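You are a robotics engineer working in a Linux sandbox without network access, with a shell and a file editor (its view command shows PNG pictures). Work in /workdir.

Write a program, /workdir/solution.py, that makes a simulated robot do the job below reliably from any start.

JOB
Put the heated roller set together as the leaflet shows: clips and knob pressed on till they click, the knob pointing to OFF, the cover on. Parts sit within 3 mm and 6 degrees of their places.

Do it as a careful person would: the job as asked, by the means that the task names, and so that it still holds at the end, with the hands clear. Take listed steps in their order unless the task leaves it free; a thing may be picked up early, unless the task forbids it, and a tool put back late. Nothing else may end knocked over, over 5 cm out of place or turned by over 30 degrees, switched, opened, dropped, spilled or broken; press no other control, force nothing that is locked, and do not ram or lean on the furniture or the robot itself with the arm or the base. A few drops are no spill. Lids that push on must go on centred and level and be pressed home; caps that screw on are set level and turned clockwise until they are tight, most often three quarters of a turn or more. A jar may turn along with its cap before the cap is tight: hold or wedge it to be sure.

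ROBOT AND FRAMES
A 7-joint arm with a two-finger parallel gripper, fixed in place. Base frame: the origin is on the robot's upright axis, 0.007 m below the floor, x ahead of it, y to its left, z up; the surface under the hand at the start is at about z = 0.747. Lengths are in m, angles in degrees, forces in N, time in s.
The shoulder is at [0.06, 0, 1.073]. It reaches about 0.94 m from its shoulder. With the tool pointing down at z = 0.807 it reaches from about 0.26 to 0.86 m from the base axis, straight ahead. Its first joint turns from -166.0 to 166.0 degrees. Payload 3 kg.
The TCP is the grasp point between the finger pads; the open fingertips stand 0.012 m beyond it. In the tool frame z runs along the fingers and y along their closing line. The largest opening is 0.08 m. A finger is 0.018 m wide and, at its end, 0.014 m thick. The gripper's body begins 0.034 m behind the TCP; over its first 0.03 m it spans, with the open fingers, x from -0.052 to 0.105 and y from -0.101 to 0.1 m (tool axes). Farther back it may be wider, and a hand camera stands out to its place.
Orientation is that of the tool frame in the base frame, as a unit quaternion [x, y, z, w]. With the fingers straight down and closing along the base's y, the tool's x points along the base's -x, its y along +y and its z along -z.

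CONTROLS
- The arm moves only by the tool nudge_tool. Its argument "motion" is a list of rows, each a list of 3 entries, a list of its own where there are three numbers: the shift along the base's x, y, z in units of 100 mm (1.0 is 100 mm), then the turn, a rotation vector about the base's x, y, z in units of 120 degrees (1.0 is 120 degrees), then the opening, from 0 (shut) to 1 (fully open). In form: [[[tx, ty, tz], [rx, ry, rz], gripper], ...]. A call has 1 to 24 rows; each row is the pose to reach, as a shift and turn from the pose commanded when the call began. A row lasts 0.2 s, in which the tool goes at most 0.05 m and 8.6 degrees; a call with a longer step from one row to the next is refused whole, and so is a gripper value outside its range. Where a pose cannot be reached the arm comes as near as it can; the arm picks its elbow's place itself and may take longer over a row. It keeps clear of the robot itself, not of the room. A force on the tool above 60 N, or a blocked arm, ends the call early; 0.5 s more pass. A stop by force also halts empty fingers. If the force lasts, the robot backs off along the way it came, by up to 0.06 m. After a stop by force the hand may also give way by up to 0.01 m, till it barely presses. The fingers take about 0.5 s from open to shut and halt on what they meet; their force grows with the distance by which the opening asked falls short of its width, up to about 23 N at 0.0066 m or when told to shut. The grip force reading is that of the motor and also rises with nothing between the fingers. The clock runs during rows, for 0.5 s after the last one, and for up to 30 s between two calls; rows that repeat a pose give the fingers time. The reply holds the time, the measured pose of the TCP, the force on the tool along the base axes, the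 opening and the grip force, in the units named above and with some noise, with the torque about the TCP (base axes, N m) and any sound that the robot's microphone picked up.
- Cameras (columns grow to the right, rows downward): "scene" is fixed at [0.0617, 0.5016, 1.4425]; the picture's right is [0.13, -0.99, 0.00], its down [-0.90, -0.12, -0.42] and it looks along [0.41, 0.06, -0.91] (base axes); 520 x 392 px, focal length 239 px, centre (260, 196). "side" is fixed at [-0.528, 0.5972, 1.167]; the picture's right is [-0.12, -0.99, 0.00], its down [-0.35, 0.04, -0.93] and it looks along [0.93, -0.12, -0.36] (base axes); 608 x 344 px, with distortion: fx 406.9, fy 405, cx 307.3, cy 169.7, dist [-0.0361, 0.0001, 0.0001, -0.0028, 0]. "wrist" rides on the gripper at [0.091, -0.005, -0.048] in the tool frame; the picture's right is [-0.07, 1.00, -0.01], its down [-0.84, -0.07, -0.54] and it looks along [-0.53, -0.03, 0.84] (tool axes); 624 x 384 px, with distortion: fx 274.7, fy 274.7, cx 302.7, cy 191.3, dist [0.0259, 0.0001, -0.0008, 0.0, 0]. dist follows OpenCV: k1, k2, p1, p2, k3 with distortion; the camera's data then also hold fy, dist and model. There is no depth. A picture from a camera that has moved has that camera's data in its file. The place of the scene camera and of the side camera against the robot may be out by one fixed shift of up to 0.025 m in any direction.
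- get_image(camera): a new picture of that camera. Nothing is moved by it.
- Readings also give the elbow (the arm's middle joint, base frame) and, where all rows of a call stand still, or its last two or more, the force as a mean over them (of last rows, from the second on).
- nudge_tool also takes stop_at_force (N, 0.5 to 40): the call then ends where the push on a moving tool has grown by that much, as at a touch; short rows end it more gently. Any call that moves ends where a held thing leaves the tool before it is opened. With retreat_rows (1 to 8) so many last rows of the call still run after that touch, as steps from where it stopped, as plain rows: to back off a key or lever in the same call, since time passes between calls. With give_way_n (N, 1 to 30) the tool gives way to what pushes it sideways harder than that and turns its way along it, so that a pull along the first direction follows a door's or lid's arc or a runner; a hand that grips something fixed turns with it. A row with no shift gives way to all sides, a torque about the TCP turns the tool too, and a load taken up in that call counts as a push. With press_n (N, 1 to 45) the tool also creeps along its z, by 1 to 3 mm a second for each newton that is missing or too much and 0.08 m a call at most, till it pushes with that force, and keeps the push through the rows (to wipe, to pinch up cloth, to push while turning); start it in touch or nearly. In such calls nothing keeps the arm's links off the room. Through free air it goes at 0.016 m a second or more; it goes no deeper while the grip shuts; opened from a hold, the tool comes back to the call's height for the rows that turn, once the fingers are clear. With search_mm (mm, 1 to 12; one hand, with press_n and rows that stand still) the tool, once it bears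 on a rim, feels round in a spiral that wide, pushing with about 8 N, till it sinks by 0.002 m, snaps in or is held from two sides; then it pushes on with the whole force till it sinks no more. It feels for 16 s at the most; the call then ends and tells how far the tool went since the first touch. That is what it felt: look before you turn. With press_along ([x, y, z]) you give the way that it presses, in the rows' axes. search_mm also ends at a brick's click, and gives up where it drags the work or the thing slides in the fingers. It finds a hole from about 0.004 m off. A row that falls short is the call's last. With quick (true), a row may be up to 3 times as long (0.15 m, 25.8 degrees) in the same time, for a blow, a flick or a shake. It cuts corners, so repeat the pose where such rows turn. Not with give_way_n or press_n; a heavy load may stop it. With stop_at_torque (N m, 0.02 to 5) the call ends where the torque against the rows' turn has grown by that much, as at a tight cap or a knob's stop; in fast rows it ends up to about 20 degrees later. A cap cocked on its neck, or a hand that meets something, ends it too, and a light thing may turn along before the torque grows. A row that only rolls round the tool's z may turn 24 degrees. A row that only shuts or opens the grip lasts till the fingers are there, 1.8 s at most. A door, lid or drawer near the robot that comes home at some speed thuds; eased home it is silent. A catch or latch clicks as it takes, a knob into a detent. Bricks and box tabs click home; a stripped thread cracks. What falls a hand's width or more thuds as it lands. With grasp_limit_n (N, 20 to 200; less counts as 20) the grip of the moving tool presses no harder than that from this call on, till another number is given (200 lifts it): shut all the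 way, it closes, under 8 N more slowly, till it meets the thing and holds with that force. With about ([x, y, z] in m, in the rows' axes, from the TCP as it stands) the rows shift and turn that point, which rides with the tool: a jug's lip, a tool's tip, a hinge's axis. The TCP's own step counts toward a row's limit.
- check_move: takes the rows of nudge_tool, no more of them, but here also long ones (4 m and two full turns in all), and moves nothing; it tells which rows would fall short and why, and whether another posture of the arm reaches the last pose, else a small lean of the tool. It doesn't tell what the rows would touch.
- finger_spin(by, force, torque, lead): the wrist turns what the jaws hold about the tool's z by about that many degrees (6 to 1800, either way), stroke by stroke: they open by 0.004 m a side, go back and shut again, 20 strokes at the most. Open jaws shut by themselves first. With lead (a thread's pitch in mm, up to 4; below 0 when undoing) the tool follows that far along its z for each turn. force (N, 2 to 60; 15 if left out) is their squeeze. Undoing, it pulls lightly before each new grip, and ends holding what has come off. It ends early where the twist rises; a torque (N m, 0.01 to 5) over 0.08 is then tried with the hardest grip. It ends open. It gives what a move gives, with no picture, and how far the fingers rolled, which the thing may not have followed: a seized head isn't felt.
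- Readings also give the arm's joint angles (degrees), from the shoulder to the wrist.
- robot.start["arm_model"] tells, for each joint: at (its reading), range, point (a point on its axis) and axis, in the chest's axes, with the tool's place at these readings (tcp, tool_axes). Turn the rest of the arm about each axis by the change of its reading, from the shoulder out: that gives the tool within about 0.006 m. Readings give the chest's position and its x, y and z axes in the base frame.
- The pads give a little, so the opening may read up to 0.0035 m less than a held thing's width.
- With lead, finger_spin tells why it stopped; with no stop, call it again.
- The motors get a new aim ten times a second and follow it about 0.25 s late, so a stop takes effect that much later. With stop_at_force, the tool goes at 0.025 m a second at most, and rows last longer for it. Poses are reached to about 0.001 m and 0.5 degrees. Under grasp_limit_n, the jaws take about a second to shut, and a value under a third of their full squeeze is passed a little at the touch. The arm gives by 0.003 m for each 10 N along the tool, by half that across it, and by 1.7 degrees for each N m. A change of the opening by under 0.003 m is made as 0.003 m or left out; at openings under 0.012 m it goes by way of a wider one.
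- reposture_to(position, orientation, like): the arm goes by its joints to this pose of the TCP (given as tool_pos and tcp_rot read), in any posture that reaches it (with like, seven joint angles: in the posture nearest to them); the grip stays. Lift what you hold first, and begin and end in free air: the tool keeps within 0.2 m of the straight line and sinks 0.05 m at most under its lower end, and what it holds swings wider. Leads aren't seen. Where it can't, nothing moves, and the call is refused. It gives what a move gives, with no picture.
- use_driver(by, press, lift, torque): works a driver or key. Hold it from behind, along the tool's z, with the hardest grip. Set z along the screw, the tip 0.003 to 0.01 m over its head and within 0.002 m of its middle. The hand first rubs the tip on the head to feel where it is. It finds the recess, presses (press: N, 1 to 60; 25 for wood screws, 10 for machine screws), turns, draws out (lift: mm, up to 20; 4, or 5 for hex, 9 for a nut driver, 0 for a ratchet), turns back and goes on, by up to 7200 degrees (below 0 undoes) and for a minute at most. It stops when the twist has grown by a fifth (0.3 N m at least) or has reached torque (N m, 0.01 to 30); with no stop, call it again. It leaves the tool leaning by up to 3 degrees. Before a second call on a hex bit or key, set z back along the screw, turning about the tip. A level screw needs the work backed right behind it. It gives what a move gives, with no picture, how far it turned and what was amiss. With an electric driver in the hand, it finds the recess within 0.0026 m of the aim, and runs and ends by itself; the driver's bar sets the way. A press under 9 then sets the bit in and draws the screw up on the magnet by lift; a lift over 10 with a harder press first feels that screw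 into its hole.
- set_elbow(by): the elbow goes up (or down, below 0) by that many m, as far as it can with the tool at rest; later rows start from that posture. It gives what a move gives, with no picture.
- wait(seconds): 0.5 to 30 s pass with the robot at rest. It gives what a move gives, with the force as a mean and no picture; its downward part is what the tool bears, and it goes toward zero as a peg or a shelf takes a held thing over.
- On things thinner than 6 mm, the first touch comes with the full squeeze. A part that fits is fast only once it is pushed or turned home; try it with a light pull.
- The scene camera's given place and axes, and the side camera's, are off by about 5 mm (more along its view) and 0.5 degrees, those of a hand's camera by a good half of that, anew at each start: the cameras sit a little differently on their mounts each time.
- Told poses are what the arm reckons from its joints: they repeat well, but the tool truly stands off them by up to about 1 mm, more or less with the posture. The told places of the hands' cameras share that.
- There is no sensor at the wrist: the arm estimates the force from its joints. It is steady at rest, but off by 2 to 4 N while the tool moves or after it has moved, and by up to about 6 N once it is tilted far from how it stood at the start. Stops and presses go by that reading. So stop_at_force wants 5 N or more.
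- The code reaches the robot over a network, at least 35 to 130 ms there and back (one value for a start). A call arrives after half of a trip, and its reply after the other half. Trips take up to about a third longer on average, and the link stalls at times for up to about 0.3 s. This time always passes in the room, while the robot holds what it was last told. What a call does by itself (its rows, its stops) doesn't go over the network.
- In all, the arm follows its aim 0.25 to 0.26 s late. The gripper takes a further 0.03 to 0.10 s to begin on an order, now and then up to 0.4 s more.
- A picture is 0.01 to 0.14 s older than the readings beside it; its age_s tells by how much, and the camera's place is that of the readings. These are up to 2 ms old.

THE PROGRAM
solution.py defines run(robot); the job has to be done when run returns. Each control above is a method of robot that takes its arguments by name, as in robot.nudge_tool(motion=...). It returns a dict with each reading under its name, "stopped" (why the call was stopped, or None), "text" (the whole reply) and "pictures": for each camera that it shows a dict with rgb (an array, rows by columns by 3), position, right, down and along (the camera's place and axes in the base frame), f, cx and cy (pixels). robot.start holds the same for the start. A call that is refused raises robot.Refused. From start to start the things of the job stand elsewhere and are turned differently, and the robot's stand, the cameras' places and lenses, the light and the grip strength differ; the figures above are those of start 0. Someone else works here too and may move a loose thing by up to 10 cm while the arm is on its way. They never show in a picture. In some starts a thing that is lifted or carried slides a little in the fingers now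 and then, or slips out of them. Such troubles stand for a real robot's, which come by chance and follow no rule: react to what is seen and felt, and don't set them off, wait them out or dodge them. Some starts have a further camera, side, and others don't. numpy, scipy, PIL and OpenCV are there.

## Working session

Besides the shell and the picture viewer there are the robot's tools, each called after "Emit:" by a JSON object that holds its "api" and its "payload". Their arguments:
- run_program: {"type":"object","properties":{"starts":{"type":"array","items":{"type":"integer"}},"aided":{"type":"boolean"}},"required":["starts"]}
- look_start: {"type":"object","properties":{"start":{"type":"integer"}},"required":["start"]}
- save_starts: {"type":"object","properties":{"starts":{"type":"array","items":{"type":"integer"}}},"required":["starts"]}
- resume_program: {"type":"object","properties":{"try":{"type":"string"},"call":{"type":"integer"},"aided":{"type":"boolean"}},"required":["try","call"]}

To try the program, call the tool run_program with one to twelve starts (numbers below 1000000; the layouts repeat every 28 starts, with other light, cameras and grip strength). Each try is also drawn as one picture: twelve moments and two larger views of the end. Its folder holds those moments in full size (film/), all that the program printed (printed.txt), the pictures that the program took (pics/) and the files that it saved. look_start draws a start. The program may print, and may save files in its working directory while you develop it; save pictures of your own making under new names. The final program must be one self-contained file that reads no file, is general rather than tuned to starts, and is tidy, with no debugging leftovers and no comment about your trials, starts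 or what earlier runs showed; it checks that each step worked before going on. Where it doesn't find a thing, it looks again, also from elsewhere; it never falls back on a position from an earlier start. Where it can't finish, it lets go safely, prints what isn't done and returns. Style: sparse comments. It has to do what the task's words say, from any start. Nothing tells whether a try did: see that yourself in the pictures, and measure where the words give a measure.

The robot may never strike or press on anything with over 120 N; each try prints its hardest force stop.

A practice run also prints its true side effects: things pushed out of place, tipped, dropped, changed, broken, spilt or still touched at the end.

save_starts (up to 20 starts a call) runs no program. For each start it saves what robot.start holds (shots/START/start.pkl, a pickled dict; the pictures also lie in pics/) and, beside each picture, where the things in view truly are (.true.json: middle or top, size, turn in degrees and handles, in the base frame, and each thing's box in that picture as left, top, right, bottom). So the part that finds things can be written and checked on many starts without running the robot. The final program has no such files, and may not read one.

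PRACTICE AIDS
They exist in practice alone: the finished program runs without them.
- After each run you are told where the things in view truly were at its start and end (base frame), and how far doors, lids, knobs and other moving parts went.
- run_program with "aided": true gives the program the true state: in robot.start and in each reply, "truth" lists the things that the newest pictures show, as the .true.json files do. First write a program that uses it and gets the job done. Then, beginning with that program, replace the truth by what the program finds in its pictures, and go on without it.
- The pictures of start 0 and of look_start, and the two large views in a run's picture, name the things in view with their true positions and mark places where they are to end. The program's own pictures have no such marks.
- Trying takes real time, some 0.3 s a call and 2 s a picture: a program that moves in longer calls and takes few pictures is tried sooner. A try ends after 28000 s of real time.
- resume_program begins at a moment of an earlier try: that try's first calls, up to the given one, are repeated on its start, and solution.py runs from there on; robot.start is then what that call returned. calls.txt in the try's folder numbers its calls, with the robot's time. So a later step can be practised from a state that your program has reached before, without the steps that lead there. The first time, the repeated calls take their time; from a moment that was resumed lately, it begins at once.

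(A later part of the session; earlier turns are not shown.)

Emit:
{"api": "run_program", "payload": {"starts": [2,3,5,6,10,11,13,19,20,24,27,31], "aided": true}}

```text
start 2: the program ran to its end; ended at 47 s after 32 calls; force stops 0; side effects: none; picture: runs/007_start2/film.png
truly, at the start (base frame, m): plum roller base middle [0.545, 0.375, 0.772], turned 146.0 degrees; pink set roller middle [0.463, 0.571, 0.764], turned -32.0 degrees; blue set roller middle [0.267, 0.649, 0.764], turned 169.0 degrees; pink set roller middle [0.124, 0.578, 0.764], turned -116.0 degrees; pink set roller middle [0.276, 0.534, 0.764], turned -65.0 degrees; yellow set roller middle [0.511, 0.628, 0.764], turned -62.0 degrees; blue set roller middle [0.378, 0.57, 0.764], turned 1.0 degrees; yellow set roller middle [0.372, 0.315, 0.764], turned -61.0 degrees; blue set roller middle [0.293, 0.78, 0.764], turned -112.0 degrees; yellow set roller middle [0.585, 0.509, 0.764], turned 120.0 degrees; clear roller cover middle [0.931, 0.168, 0.782], turned 137.0 degrees; teal claw clip middle [0.75, 0.333, 0.745], turned 150.0 degrees; teal claw clip middle [0.723, 0.149, 0.745], turned 128.0 degrees; teal claw clip middle [0.754, 0.078, 0.745], turned -135.0 degrees; teal claw clip middle [0.664, 0.155, 0.745], turned 37.0 degrees; cream heat knob middle [0.332, 0.492, 0.742], turned 168.0 degrees
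truly, at the end (base frame, m): plum roller base middle [0.545, 0.375, 0.772], turned 146.0 degrees; pink set roller middle [0.463, 0.571, 0.764], turned -32.0 degrees; blue set roller middle [0.267, 0.649, 0.764], turned 169.0 degrees; pink set roller middle [0.124, 0.578, 0.764], turned -116.0 degrees; pink set roller middle [0.276, 0.534, 0.764], turned -65.0 degrees; yellow set roller middle [0.511, 0.628, 0.764], turned -62.0 degrees; blue set roller middle [0.378, 0.57, 0.764], turned 1.0 degrees; yellow set roller middle [0.372, 0.315, 0.764], turned -61.0 degrees; blue set roller middle [0.293, 0.78, 0.764], turned -112.0 degrees; yellow set roller middle [0.585, 0.509, 0.764], turned 120.0 degrees; clear roller cover middle [0.931, 0.168, 0.782], turned 137.0 degrees; teal claw clip middle [0.75, 0.333, 0.745], turned 150.0 degrees; teal claw clip middle [0.723, 0.149, 0.745], turned 128.0 degrees; teal claw clip middle [0.754, 0.078, 0.745], turned -135.0 degrees; teal claw clip middle [0.664, 0.155, 0.745], turned 37.0 degrees; cream heat knob middle [0.332, 0.492, 0.742], turned 168.0 degrees

start 3: the program ran to its end; ended at 40 s after 32 calls; force stops 0; side effects: none; picture: runs/007_start3/film.png
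truly, at the start (base frame, m): plum roller base middle [0.515, 0.482, 0.775], turned -72.0 degrees; pink set roller middle [0.273, 0.518, 0.767], turned -26.0 degrees; blue set roller middle [0.238, 0.654, 0.767], turned 1.0 degrees; pink set roller middle [0.387, 0.685, 0.767], turned -101.0 degrees; pink set roller middle [0.152, 0.543, 0.767], turned 175.0 degrees; yellow set roller middle [0.205, 0.823, 0.767], turned 37.0 degrees; blue set roller middle [0.204, 0.439, 0.767], turned -164.0 degrees; yellow set roller middle [0.296, 0.366, 0.767], turned -40.0 degrees; blue set roller middle [0.281, 0.764, 0.767], turned 73.0 degrees; yellow set roller middle [0.15, 0.781, 0.767], turned -91.0 degrees; clear roller cover middle [0.841, 0.367, 0.786], turned -143.0 degrees; teal claw clip middle [0.638, 0.202, 0.747], turned 123.0 degrees; teal claw clip middle [0.695, 0.118, 0.747], turned -173.0 degrees; teal claw clip middle [0.374, 0.335, 0.747], turned -52.0 degrees; teal claw clip middle [0.537, 0.174, 0.747], turned -23.0 degrees; cream heat knob middle [0.452, 0.261, 0.744], turned -20.0 degrees
truly, at the end (base frame, m): plum roller base middle [0.515, 0.482, 0.775], turned -72.0 degrees; pink set roller middle [0.273, 0.518, 0.767], turned -26.0 degrees; blue set roller middle [0.238, 0.654, 0.767], turned 1.0 degrees; pink set roller middle [0.387, 0.685, 0.767], turned -101.0 degrees; pink set roller middle [0.152, 0.543, 0.767], turned 175.0 degrees; yellow set roller middle [0.205, 0.823, 0.767], turned 37.0 degrees; blue set roller middle [0.204, 0.439, 0.767], turned -164.0 degrees; yellow set roller middle [0.296, 0.366, 0.767], turned -40.0 degrees; blue set roller middle [0.281, 0.764, 0.767], turned 73.0 degrees; yellow set roller middle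 [0.15, 0.781, 0.767], turned -91.0 degrees; clear roller cover middle [0.841, 0.367, 0.786], turned -143.0 degrees; teal claw clip middle [0.638, 0.202, 0.747], turned 123.0 degrees; teal claw clip middle [0.695, 0.118, 0.747], turned -173.0 degrees; teal claw clip middle [0.374, 0.335, 0.747], turned -52.0 degrees; teal claw clip middle [0.537, 0.174, 0.747], turned -23.0 degrees; cream heat knob middle [0.452, 0.261, 0.744], turned -20.0 degrees

start 5: the program ran to its end; ended at 38 s after 32 calls; force stops 0; side effects: none; picture: runs/007_start5/film.png
truly, at the start (base frame, m): plum roller base middle [0.588, 0.111, 0.775], turned -89.0 degrees; pink set roller middle [0.608, 0.543, 0.767], turned 76.0 degrees; blue set roller middle [0.439, 0.301, 0.767], turned 89.0 degrees; pink set roller middle [0.432, 0.438, 0.767], turned 141.0 degrees; pink set roller middle [0.391, 0.332, 0.767], turned -47.0 degrees; yellow set roller middle [0.669, 0.307, 0.767], turned 86.0 degrees; blue set roller middle [0.425, 0.548, 0.767], turned 51.0 degrees; yellow set roller middle [0.584, 0.396, 0.767], turned -45.0 degrees; blue set roller middle [0.399, 0.157, 0.767], turned 177.0 degrees; yellow set roller middle [0.61, 0.34, 0.767], turned -64.0 degrees; clear roller cover middle [0.672, -0.099, 0.786], turned 9.0 degrees; teal claw clip middle [0.356, 0.196, 0.746], turned 92.0 degrees; teal claw clip middle [0.48, -0.076, 0.746], turned -92.0 degrees; teal claw clip middle [0.635, -0.342, 0.746], turned 132.0 degrees; teal claw clip middle [0.564, -0.334, 0.746], turned 38.0 degrees; cream heat knob middle [0.428, -0.108, 0.744], turned -2.0 degrees
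truly, at the end (base frame, m): plum roller base middle [0.588, 0.111, 0.775], turned -89.0 degrees; pink set roller middle [0.608, 0.543, 0.767], turned 76.0 degrees; blue set roller middle [0.439, 0.301, 0.767], turned 89.0 degrees; pink set roller middle [0.432, 0.438, 0.767], turned 141.0 degrees; pink set roller middle [0.391, 0.332, 0.767], turned -47.0 degrees; yellow set roller middle [0.669, 0.307, 0.767], turned 86.0 degrees; blue set roller middle [0.425, 0.548, 0.767], turned 51.0 degrees; yellow set roller middle [0.584, 0.396, 0.767], turned -45.0 degrees; blue set roller middle [0.399, 0.157, 0.767], turned 177.0 degrees; yellow set roller middle [0.61, 0.34, 0.767], turned -64.0 degrees; clear roller cover middle [0.672, -0.099, 0.786], turned 9.0 degrees; teal claw clip middle [0.356, 0.196, 0.746], turned 92.0 degrees; teal claw clip middle [0.48, -0.076, 0.746], turned -92.0 degrees; teal claw clip middle [0.635, -0.342, 0.746], turned 132.0 degrees; teal claw clip middle [0.564, -0.334, 0.746], turned 38.0 degrees; cream heat knob middle [0.428, -0.108, 0.744], turned -2.0 degrees

start 6: the program ran to its end; ended at 42 s after 32 calls; force stops 0; side effects: none; picture: runs/007_start6/film.png
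truly, at the start (base frame, m): plum roller base middle [0.544, 0.378, 0.785], turned 150.0 degrees; pink set roller middle [0.127, 0.695, 0.777], turned -29.0 degrees; blue set roller middle [0.113, 0.623, 0.777], turned 27.0 degrees; pink set roller middle [0.251, 0.492, 0.777], turned -9.0 degrees; pink set roller middle [0.184, 0.552, 0.777], turned 3.0 degrees; yellow set roller middle [0.304, 0.575, 0.777], turned 27.0 degrees; blue set roller middle [0.239, 0.626, 0.777], turned 77.0 degrees; yellow set roller middle [0.367, 0.269, 0.777], turned 119.0 degrees; blue set roller middle [0.256, 0.691, 0.777], turned -48.0 degrees; yellow set roller middle [0.3, 0.823, 0.777], turned -94.0 degrees; clear roller cover middle [0.722, 0.105, 0.795], turned 116.0 degrees; teal claw clip middle [0.469, 0.068, 0.758], turned -31.0 degrees; teal claw clip middle [0.482, 0.214, 0.758], turned -77.0 degrees; teal claw clip middle [0.614, -0.065, 0.758], turned 90.0 degrees; teal claw clip middle [0.419, 0.192, 0.758], turned 107.0 degrees; cream heat knob middle [0.346, 0.332, 0.756], turned 67.0 degrees
truly, at the end (base frame, m): plum roller base middle [0.544, 0.378, 0.785], turned 150.0 degrees; pink set roller middle [0.127, 0.695, 0.777], turned -29.0 degrees; blue set roller middle [0.113, 0.623, 0.777], turned 27.0 degrees; pink set roller middle [0.251, 0.492, 0.777], turned -9.0 degrees; pink set roller middle [0.184, 0.552, 0.777], turned 3.0 degrees; yellow set roller middle [0.304, 0.575, 0.777], turned 27.0 degrees; blue set roller middle [0.239, 0.626, 0.777], turned 77.0 degrees; yellow set roller middle [0.367, 0.269, 0.777], turned 119.0 degrees; blue set roller middle [0.256, 0.691, 0.777], turned -48.0 degrees; yellow set roller middle [0.3, 0.823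, 0.777], turned -94.0 degrees; clear roller cover middle [0.722, 0.105, 0.795], turned 116.0 degrees; teal claw clip middle [0.469, 0.068, 0.758], turned -31.0 degrees; teal claw clip middle [0.482, 0.214, 0.758], turned -77.0 degrees; teal claw clip middle [0.614, -0.065, 0.758], turned 90.0 degrees; teal claw clip middle [0.419, 0.192, 0.758], turned 107.0 degrees; cream heat knob middle [0.346, 0.332, 0.756], turned 67.0 degrees

start 10: the program ran to its end; ended at 44 s after 32 calls; force stops 0; side effects: none; picture: runs/007_start10/film.png
truly, at the start (base frame, m): plum roller base middle [0.438, 0.475, 0.779], turned 150.0 degrees; pink set roller middle [0.121, 0.405, 0.771], turned 101.0 degrees; blue set roller middle [0.053, 0.692, 0.771], turned -47.0 degrees; pink set roller middle [0.106, 0.546, 0.771], turned 110.0 degrees; pink set roller middle [0.353, 0.36, 0.771], turned 72.0 degrees; yellow set roller middle [0.116, 0.465, 0.771], turned 130.0 degrees; blue set roller middle [0.215, 0.539, 0.771], turned 56.0 degrees; yellow set roller middle [0.224, 0.448, 0.771], turned 5.0 degrees; blue set roller middle [0.109, 0.688, 0.771], turned 171.0 degrees; yellow set roller middle [0.253, 0.283, 0.771], turned -154.0 degrees; clear roller cover middle [0.761, 0.355, 0.789], turned -44.0 degrees; teal claw clip middle [0.363, 0.274, 0.752], turned -9.0 degrees; teal claw clip middle [0.573, 0.081, 0.752], turned -40.0 degrees; teal claw clip middle [0.572, 0.219, 0.752], turned -94.0 degrees; teal claw clip middle [0.426, 0.186, 0.752], turned -98.0 degrees; cream heat knob middle [0.712, 0.175, 0.749], turned -149.0 degrees
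truly, at the end (base frame, m): plum roller base middle [0.438, 0.475, 0.779], turned 150.0 degrees; pink set roller middle [0.121, 0.405, 0.771], turned 101.0 degrees; blue set roller middle [0.053, 0.692, 0.771], turned -47.0 degrees; pink set roller middle [0.106, 0.546, 0.771], turned 110.0 degrees; pink set roller middle [0.353, 0.36, 0.771], turned 72.0 degrees; yellow set roller middle [0.116, 0.465, 0.771], turned 130.0 degrees; blue set roller middle [0.215, 0.539, 0.771], turned 56.0 degrees; yellow set roller middle [0.224, 0.448, 0.771], turned 5.0 degrees; blue set roller middle [0.109, 0.688, 0.771], turned 171.0 degrees; yellow set roller middle [0.253, 0.283, 0.771], turned -154.0 degrees; clear roller cover middle [0.761, 0.355, 0.789], turned -44.0 degrees; teal claw clip middle [0.363, 0.274, 0.752], turned -9.0 degrees; teal claw clip middle [0.573, 0.081, 0.752], turned -40.0 degrees; teal claw clip middle [0.572, 0.219, 0.752], turned -94.0 degrees; teal claw clip middle [0.426, 0.186, 0.752], turned -98.0 degrees; cream heat knob middle [0.712, 0.175, 0.749], turned -149.0 degrees

start 11: the program ran to its end; ended at 41 s after 32 calls; force stops 0; side effects: none; picture: runs/007_start11/film.png
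truly, at the start (base frame, m): plum roller base middle [0.543, 0.375, 0.77], turned -34.0 degrees; pink set roller middle [0.061, 0.526, 0.762], turned 176.0 degrees; blue set roller middle [0.484, 0.728, 0.762], turned 10.0 degrees; pink set roller middle [0.374, 0.54, 0.762], turned 22.0 degrees; pink set roller middle [0.292, 0.37, 0.762], turned 6.0 degrees; yellow set roller middle [0.464, 0.248, 0.762], turned 33.0 degrees; blue set roller middle [0.35, 0.642, 0.762], turned -59.0 degrees; yellow set roller middle [0.385, 0.445, 0.762], turned 50.0 degrees; blue set roller middle [0.305, 0.514, 0.762], turned 87.0 degrees; yellow set roller middle [0.529, 0.564, 0.762], turned -49.0 degrees; clear roller cover middle [0.767, 0.123, 0.781], turned 127.0 degrees; teal claw clip middle [0.427, 0.216, 0.741], turned 97.0 degrees; teal claw clip middle [0.667, -0.043, 0.741], turned 31.0 degrees; teal claw clip middle [0.329, 0.299, 0.741], turned 65.0 degrees; teal claw clip middle [0.623, 0.051, 0.741], turned 171.0 degrees; cream heat knob middle [0.56, 0.086, 0.739], turned 110.0 degrees
truly, at the end (base frame, m): plum roller base middle [0.543, 0.375, 0.77], turned -34.0 degrees; pink set roller middle [0.061, 0.526, 0.762], turned 176.0 degrees; blue set roller middle [0.484, 0.728, 0.762], turned 10.0 degrees; pink set roller middle [0.374, 0.54, 0.762], turned 22.0 degrees; pink set roller middle [0.292, 0.37, 0.762], turned 6.0 degrees; yellow set roller middle [0.464, 0.248, 0.762], turned 33.0 degrees; blue set roller middle [0.35, 0.642, 0.762], turned -59.0 degrees; yellow set roller middle [0.385, 0.445, 0.762], turned 50.0 degrees; blue set roller middle [0.305, 0.514, 0.762], turned 87.0 degrees; yellow set roller middle [0.529, 0.564, 0.762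], turned -49.0 degrees; clear roller cover middle [0.767, 0.123, 0.781], turned 127.0 degrees; teal claw clip middle [0.427, 0.216, 0.741], turned 97.0 degrees; teal claw clip middle [0.667, -0.043, 0.741], turned 31.0 degrees; teal claw clip middle [0.329, 0.299, 0.741], turned 65.0 degrees; teal claw clip middle [0.623, 0.051, 0.741], turned 171.0 degrees; cream heat knob middle [0.56, 0.086, 0.739], turned 110.0 degrees

start 13: the program ran to its end; ended at 39 s after 32 calls; force stops 0; side effects: none; picture: runs/007_start13/film.png
truly, at the start (base frame, m): plum roller base middle [0.544, 0.295, 0.788], turned 138.0 degrees; pink set roller middle [0.499, 0.502, 0.78], turned -23.0 degrees; blue set roller middle [0.226, 0.663, 0.78], turned -78.0 degrees; pink set roller middle [0.428, 0.646, 0.78], turned 167.0 degrees; pink set roller middle [0.269, 0.397, 0.78], turned -172.0 degrees; yellow set roller middle [0.229, 0.556, 0.78], turned -15.0 degrees; blue set roller middle [0.396, 0.549, 0.78], turned -116.0 degrees; yellow set roller middle [0.458, 0.436, 0.78], turned -45.0 degrees; blue set roller middle [0.29, 0.566, 0.78], turned -176.0 degrees; yellow set roller middle [0.539, 0.554, 0.78], turned -62.0 degrees; clear roller cover middle [0.796, 0.053, 0.799], turned -40.0 degrees; teal claw clip middle [0.58, 0.096, 0.76], turned -140.0 degrees; teal claw clip middle [0.595, -0.052, 0.76], turned 74.0 degrees; teal claw clip middle [0.642, -0.143, 0.76], turned -43.0 degrees; teal claw clip middle [0.464, 0.176, 0.76], turned -82.0 degrees; cream heat knob middle [0.357, 0.279, 0.758], turned -179.0 degrees
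truly, at the end (base frame, m): plum roller base middle [0.544, 0.295, 0.788], turned 138.0 degrees; pink set roller middle [0.499, 0.502, 0.78], turned -23.0 degrees; blue set roller middle [0.226, 0.663, 0.78], turned -78.0 degrees; pink set roller middle [0.428, 0.646, 0.78], turned 167.0 degrees; pink set roller middle [0.269, 0.397, 0.78], turned -172.0 degrees; yellow set roller middle [0.229, 0.556, 0.78], turned -15.0 degrees; blue set roller middle [0.396, 0.549, 0.78], turned -116.0 degrees; yellow set roller middle [0.458, 0.436, 0.78], turned -45.0 degrees; blue set roller middle [0.29, 0.566, 0.78], turned -176.0 degrees; yellow set roller middle [0.539, 0.554, 0.78], turned -62.0 degrees; clear roller cover middle [0.796, 0.053, 0.799], turned -40.0 degrees; teal claw clip middle [0.58, 0.096, 0.76], turned -140.0 degrees; teal claw clip middle [0.595, -0.052, 0.76], turned 74.0 degrees; teal claw clip middle [0.642, -0.143, 0.76], turned -43.0 degrees; teal claw clip middle [0.464, 0.176, 0.76], turned -82.0 degrees; cream heat knob middle [0.357, 0.279, 0.758], turned -179.0 degrees

start 19: the program ran to its end; ended at 48 s after 32 calls; force stops 0; side effects: none; picture: runs/007_start19/film.png
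truly, at the start (base frame, m): plum roller base middle [0.406, 0.52, 0.778], turned -50.0 degrees; pink set roller middle [-0.01, 0.815, 0.77], turned 77.0 degrees; blue set roller middle [0.023, 0.549, 0.77], turned 86.0 degrees; pink set roller middle [0.203, 0.547, 0.77], turned -94.0 degrees; pink set roller middle [0.193, 0.431, 0.77], turned -32.0 degrees; yellow set roller middle [0.161, 0.617, 0.77], turned 154.0 degrees; blue set roller middle [0.415, 0.302, 0.77], turned 13.0 degrees; yellow set roller middle [0.219, 0.714, 0.77], turned -133.0 degrees; blue set roller middle [0.174, 0.838, 0.77], turned 66.0 degrees; yellow set roller middle [0.028, 0.713, 0.77], turned -159.0 degrees; clear roller cover middle [0.699, 0.244, 0.788], turned 84.0 degrees; teal claw clip middle [0.606, 0.522, 0.749], turned 14.0 degrees; teal claw clip middle [0.533, 0.147, 0.749], turned -116.0 degrees; teal claw clip middle [0.339, 0.326, 0.749], turned -73.0 degrees; teal claw clip middle [0.425, 0.224, 0.749], turned -49.0 degrees; cream heat knob middle [0.301, 0.694, 0.747], turned -68.0 degrees
truly, at the end (base frame, m): plum roller base middle [0.406, 0.52, 0.778], turned -50.0 degrees; pink set roller middle [-0.01, 0.815, 0.77], turned 77.0 degrees; blue set roller middle [0.023, 0.549, 0.77], turned 86.0 degrees; pink set roller middle [0.203, 0.547, 0.77], turned -94.0 degrees; pink set roller middle [0.193, 0.431, 0.77], turned -32.0 degrees; yellow set roller middle [0.161, 0.617, 0.77], turned 154.0 degrees; blue set roller middle [0.415, 0.302, 0.77], turned 13.0 degrees; yellow set roller middle [0.219, 0.714, 0.77], turned -133.0 degrees; blue set roller middle [0.174, 0.838, 0.77], turned 66.0 degrees; yellow set roller middle [0.028, 0.713, 0.77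], turned -159.0 degrees; clear roller cover middle [0.699, 0.244, 0.788], turned 84.0 degrees; teal claw clip middle [0.606, 0.522, 0.749], turned 14.0 degrees; teal claw clip middle [0.533, 0.147, 0.749], turned -116.0 degrees; teal claw clip middle [0.339, 0.326, 0.749], turned -73.0 degrees; teal claw clip middle [0.425, 0.224, 0.749], turned -49.0 degrees; cream heat knob middle [0.301, 0.694, 0.747], turned -68.0 degrees

start 20: the program ran to its end; ended at 44 s after 32 calls; force stops 0; side effects: none; picture: runs/007_start20/film.png
truly, at the start (base frame, m): plum roller base middle [0.604, -0.147, 0.779], turned -10.0 degrees; pink set roller middle [0.687, 0.006, 0.771], turned -82.0 degrees; blue set roller middle [0.72, 0.139, 0.771], turned -59.0 degrees; pink set roller middle [0.602, 0.066, 0.771], turned -96.0 degrees; pink set roller middle [0.586, 0.198, 0.771], turned 95.0 degrees; yellow set roller middle [0.435, 0.12, 0.771], turned 94.0 degrees; blue set roller middle [0.385, -0.115, 0.771], turned -156.0 degrees; yellow set roller middle [0.685, 0.18, 0.771], turned 118.0 degrees; blue set roller middle [0.462, 0.066, 0.771], turned -76.0 degrees; yellow set roller middle [0.553, 0.269, 0.771], turned -144.0 degrees; clear roller cover middle [0.581, -0.376, 0.789], turned -26.0 degrees; teal claw clip middle [0.44, -0.289, 0.752], turned -150.0 degrees; teal claw clip middle [0.547, 0.073, 0.752], turned -154.0 degrees; teal claw clip middle [0.401, -0.23, 0.752], turned 68.0 degrees; teal claw clip middle [0.356, -0.152, 0.752], turned -138.0 degrees; cream heat knob middle [0.321, -0.408, 0.749], turned -174.0 degrees
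truly, at the end (base frame, m): plum roller base middle [0.604, -0.147, 0.779], turned -10.0 degrees; pink set roller middle [0.687, 0.006, 0.771], turned -82.0 degrees; blue set roller middle [0.72, 0.139, 0.771], turned -59.0 degrees; pink set roller middle [0.602, 0.066, 0.771], turned -96.0 degrees; pink set roller middle [0.586, 0.198, 0.771], turned 95.0 degrees; yellow set roller middle [0.435, 0.12, 0.771], turned 94.0 degrees; blue set roller middle [0.385, -0.115, 0.771], turned -156.0 degrees; yellow set roller middle [0.685, 0.18, 0.771], turned 118.0 degrees; blue set roller middle [0.462, 0.066, 0.771], turned -76.0 degrees; yellow set roller middle [0.553, 0.269, 0.771], turned -144.0 degrees; clear roller cover middle [0.581, -0.376, 0.789], turned -26.0 degrees; teal claw clip middle [0.44, -0.289, 0.752], turned -150.0 degrees; teal claw clip middle [0.547, 0.073, 0.752], turned -154.0 degrees; teal claw clip middle [0.401, -0.23, 0.752], turned 68.0 degrees; teal claw clip middle [0.356, -0.152, 0.752], turned -138.0 degrees; cream heat knob middle [0.321, -0.408, 0.749], turned -174.0 degrees

start 24: the program ran to its end; ended at 43 s after 32 calls; force stops 0; side effects: none; picture: runs/007_start24/film.png
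truly, at the start (base frame, m): plum roller base middle [0.605, 0.468, 0.783], turned -145.0 degrees; pink set roller middle [0.412, 0.645, 0.775], turned 61.0 degrees; blue set roller middle [0.482, 0.328, 0.775], turned -115.0 degrees; pink set roller middle [0.19, 0.629, 0.775], turned -32.0 degrees; pink set roller middle [0.6, 0.676, 0.775], turned -43.0 degrees; yellow set roller middle [0.271, 0.569, 0.775], turned 99.0 degrees; blue set roller middle [0.485, 0.616, 0.775], turned -172.0 degrees; yellow set roller middle [0.308, 0.697, 0.775], turned 144.0 degrees; blue set roller middle [0.463, 0.555, 0.775], turned 20.0 degrees; yellow set roller middle [0.282, 0.773, 0.775], turned 58.0 degrees; clear roller cover middle [0.881, 0.287, 0.793], turned 140.0 degrees; teal claw clip middle [0.73, 0.263, 0.756], turned -29.0 degrees; teal claw clip middle [0.808, 0.098, 0.756], turned -21.0 degrees; teal claw clip middle [0.764, -0.021, 0.756], turned -88.0 degrees; teal claw clip middle [0.668, 0.18, 0.756], turned 122.0 degrees; cream heat knob middle [0.834, 0.198, 0.754], turned -96.0 degrees
truly, at the end (base frame, m): plum roller base middle [0.605, 0.468, 0.783], turned -145.0 degrees; pink set roller middle [0.412, 0.645, 0.775], turned 61.0 degrees; blue set roller middle [0.482, 0.328, 0.775], turned -115.0 degrees; pink set roller middle [0.19, 0.629, 0.775], turned -32.0 degrees; pink set roller middle [0.6, 0.676, 0.775], turned -43.0 degrees; yellow set roller middle [0.271, 0.569, 0.775], turned 99.0 degrees; blue set roller middle [0.485, 0.616, 0.775], turned -172.0 degrees; yellow set roller middle [0.308, 0.697, 0.775], turned 144.0 degrees; blue set roller middle [0.463, 0.555, 0.775], turned 20.0 degrees; yellow set roller middle [0.282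, 0.773, 0.775], turned 58.0 degrees; clear roller cover middle [0.881, 0.287, 0.793], turned 140.0 degrees; teal claw clip middle [0.73, 0.263, 0.756], turned -29.0 degrees; teal claw clip middle [0.808, 0.098, 0.756], turned -21.0 degrees; teal claw clip middle [0.764, -0.021, 0.756], turned -88.0 degrees; teal claw clip middle [0.668, 0.18, 0.756], turned 122.0 degrees; cream heat knob middle [0.834, 0.198, 0.754], turned -96.0 degrees

start 27: the program ran to its end; ended at 39 s after 32 calls; force stops 0; side effects: none; picture: runs/007_start27/film.png
truly, at the start (base frame, m): plum roller base middle [0.552, 0.338, 0.78], turned -42.0 degrees; pink set roller middle [0.262, 0.66, 0.772], turned -72.0 degrees; blue set roller middle [0.324, 0.475, 0.772], turned -58.0 degrees; pink set roller middle [0.396, 0.218, 0.772], turned 162.0 degrees; pink set roller middle [0.583, 0.544, 0.772], turned -54.0 degrees; yellow set roller middle [0.396, 0.406, 0.772], turned -11.0 degrees; blue set roller middle [0.449, 0.672, 0.772], turned -167.0 degrees; yellow set roller middle [0.64, 0.463, 0.772], turned -123.0 degrees; blue set roller middle [0.462, 0.516, 0.772], turned -125.0 degrees; yellow set roller middle [0.377, 0.65, 0.772], turned 80.0 degrees; clear roller cover middle [0.76, 0.052, 0.79], turned 20.0 degrees; teal claw clip middle [0.33, 0.315, 0.752], turned 65.0 degrees; teal claw clip middle [0.654, 0.182, 0.752], turned 45.0 degrees; teal claw clip middle [0.465, 0.167, 0.752], turned 94.0 degrees; teal claw clip middle [0.758, -0.176, 0.752], turned 177.0 degrees; cream heat knob middle [0.561, 0.13, 0.75], turned -20.0 degrees
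truly, at the end (base frame, m): plum roller base middle [0.552, 0.338, 0.78], turned -42.0 degrees; pink set roller middle [0.262, 0.66, 0.772], turned -72.0 degrees; blue set roller middle [0.324, 0.475, 0.772], turned -58.0 degrees; pink set roller middle [0.396, 0.218, 0.772], turned 162.0 degrees; pink set roller middle [0.583, 0.544, 0.772], turned -54.0 degrees; yellow set roller middle [0.396, 0.406, 0.772], turned -11.0 degrees; blue set roller middle [0.449, 0.672, 0.772], turned -167.0 degrees; yellow set roller middle [0.64, 0.463, 0.772], turned -123.0 degrees; blue set roller middle [0.462, 0.516, 0.772], turned -125.0 degrees; yellow set roller middle [0.377, 0.65, 0.772], turned 80.0 degrees; clear roller cover middle [0.76, 0.052, 0.79], turned 20.0 degrees; teal claw clip middle [0.33, 0.315, 0.752], turned 65.0 degrees; teal claw clip middle [0.654, 0.182, 0.752], turned 45.0 degrees; teal claw clip middle [0.465, 0.167, 0.752], turned 94.0 degrees; teal claw clip middle [0.758, -0.176, 0.752], turned 177.0 degrees; cream heat knob middle [0.561, 0.13, 0.75], turned -20.0 degrees

start 31: the program ran to its end; ended at 38 s after 32 calls; force stops 0; side effects: none; picture: runs/007_start31/film.png
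truly, at the start (base frame, m): plum roller base middle [0.515, 0.482, 0.775], turned -72.0 degrees; pink set roller middle [0.273, 0.518, 0.767], turned -26.0 degrees; blue set roller middle [0.238, 0.654, 0.767], turned 1.0 degrees; pink set roller middle [0.387, 0.685, 0.767], turned -101.0 degrees; pink set roller middle [0.152, 0.543, 0.767], turned 175.0 degrees; yellow set roller middle [0.205, 0.823, 0.767], turned 37.0 degrees; blue set roller middle [0.204, 0.439, 0.767], turned -164.0 degrees; yellow set roller middle [0.296, 0.366, 0.767], turned -40.0 degrees; blue set roller middle [0.281, 0.764, 0.767], turned 73.0 degrees; yellow set roller middle [0.15, 0.781, 0.767], turned -91.0 degrees; clear roller cover middle [0.841, 0.367, 0.786], turned -143.0 degrees; teal claw clip middle [0.638, 0.202, 0.747], turned 123.0 degrees; teal claw clip middle [0.695, 0.118, 0.747], turned -173.0 degrees; teal claw clip middle [0.374, 0.335, 0.747], turned -52.0 degrees; teal claw clip middle [0.537, 0.174, 0.747], turned -23.0 degrees; cream heat knob middle [0.452, 0.261, 0.744], turned -20.0 degrees
truly, at the end (base frame, m): plum roller base middle [0.515, 0.482, 0.775], turned -72.0 degrees; pink set roller middle [0.273, 0.518, 0.767], turned -26.0 degrees; blue set roller middle [0.238, 0.654, 0.767], turned 1.0 degrees; pink set roller middle [0.387, 0.685, 0.767], turned -101.0 degrees; pink set roller middle [0.152, 0.543, 0.767], turned 175.0 degrees; yellow set roller middle [0.205, 0.823, 0.767], turned 37.0 degrees; blue set roller middle [0.204, 0.439, 0.767], turned -164.0 degrees; yellow set roller middle [0.296, 0.366, 0.767], turned -40.0 degrees; blue set roller middle [0.281, 0.764, 0.767], turned 73.0 degrees; yellow set roller middle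 [0.15, 0.781, 0.767], turned -91.0 degrees; clear roller cover middle [0.841, 0.367, 0.786], turned -143.0 degrees; teal claw clip middle [0.638, 0.202, 0.747], turned 123.0 degrees; teal claw clip middle [0.695, 0.118, 0.747], turned -173.0 degrees; teal claw clip middle [0.374, 0.335, 0.747], turned -52.0 degrees; teal claw clip middle [0.537, 0.174, 0.747], turned -23.0 degrees; cream heat knob middle [0.452, 0.261, 0.744], turned -20.0 degrees
```

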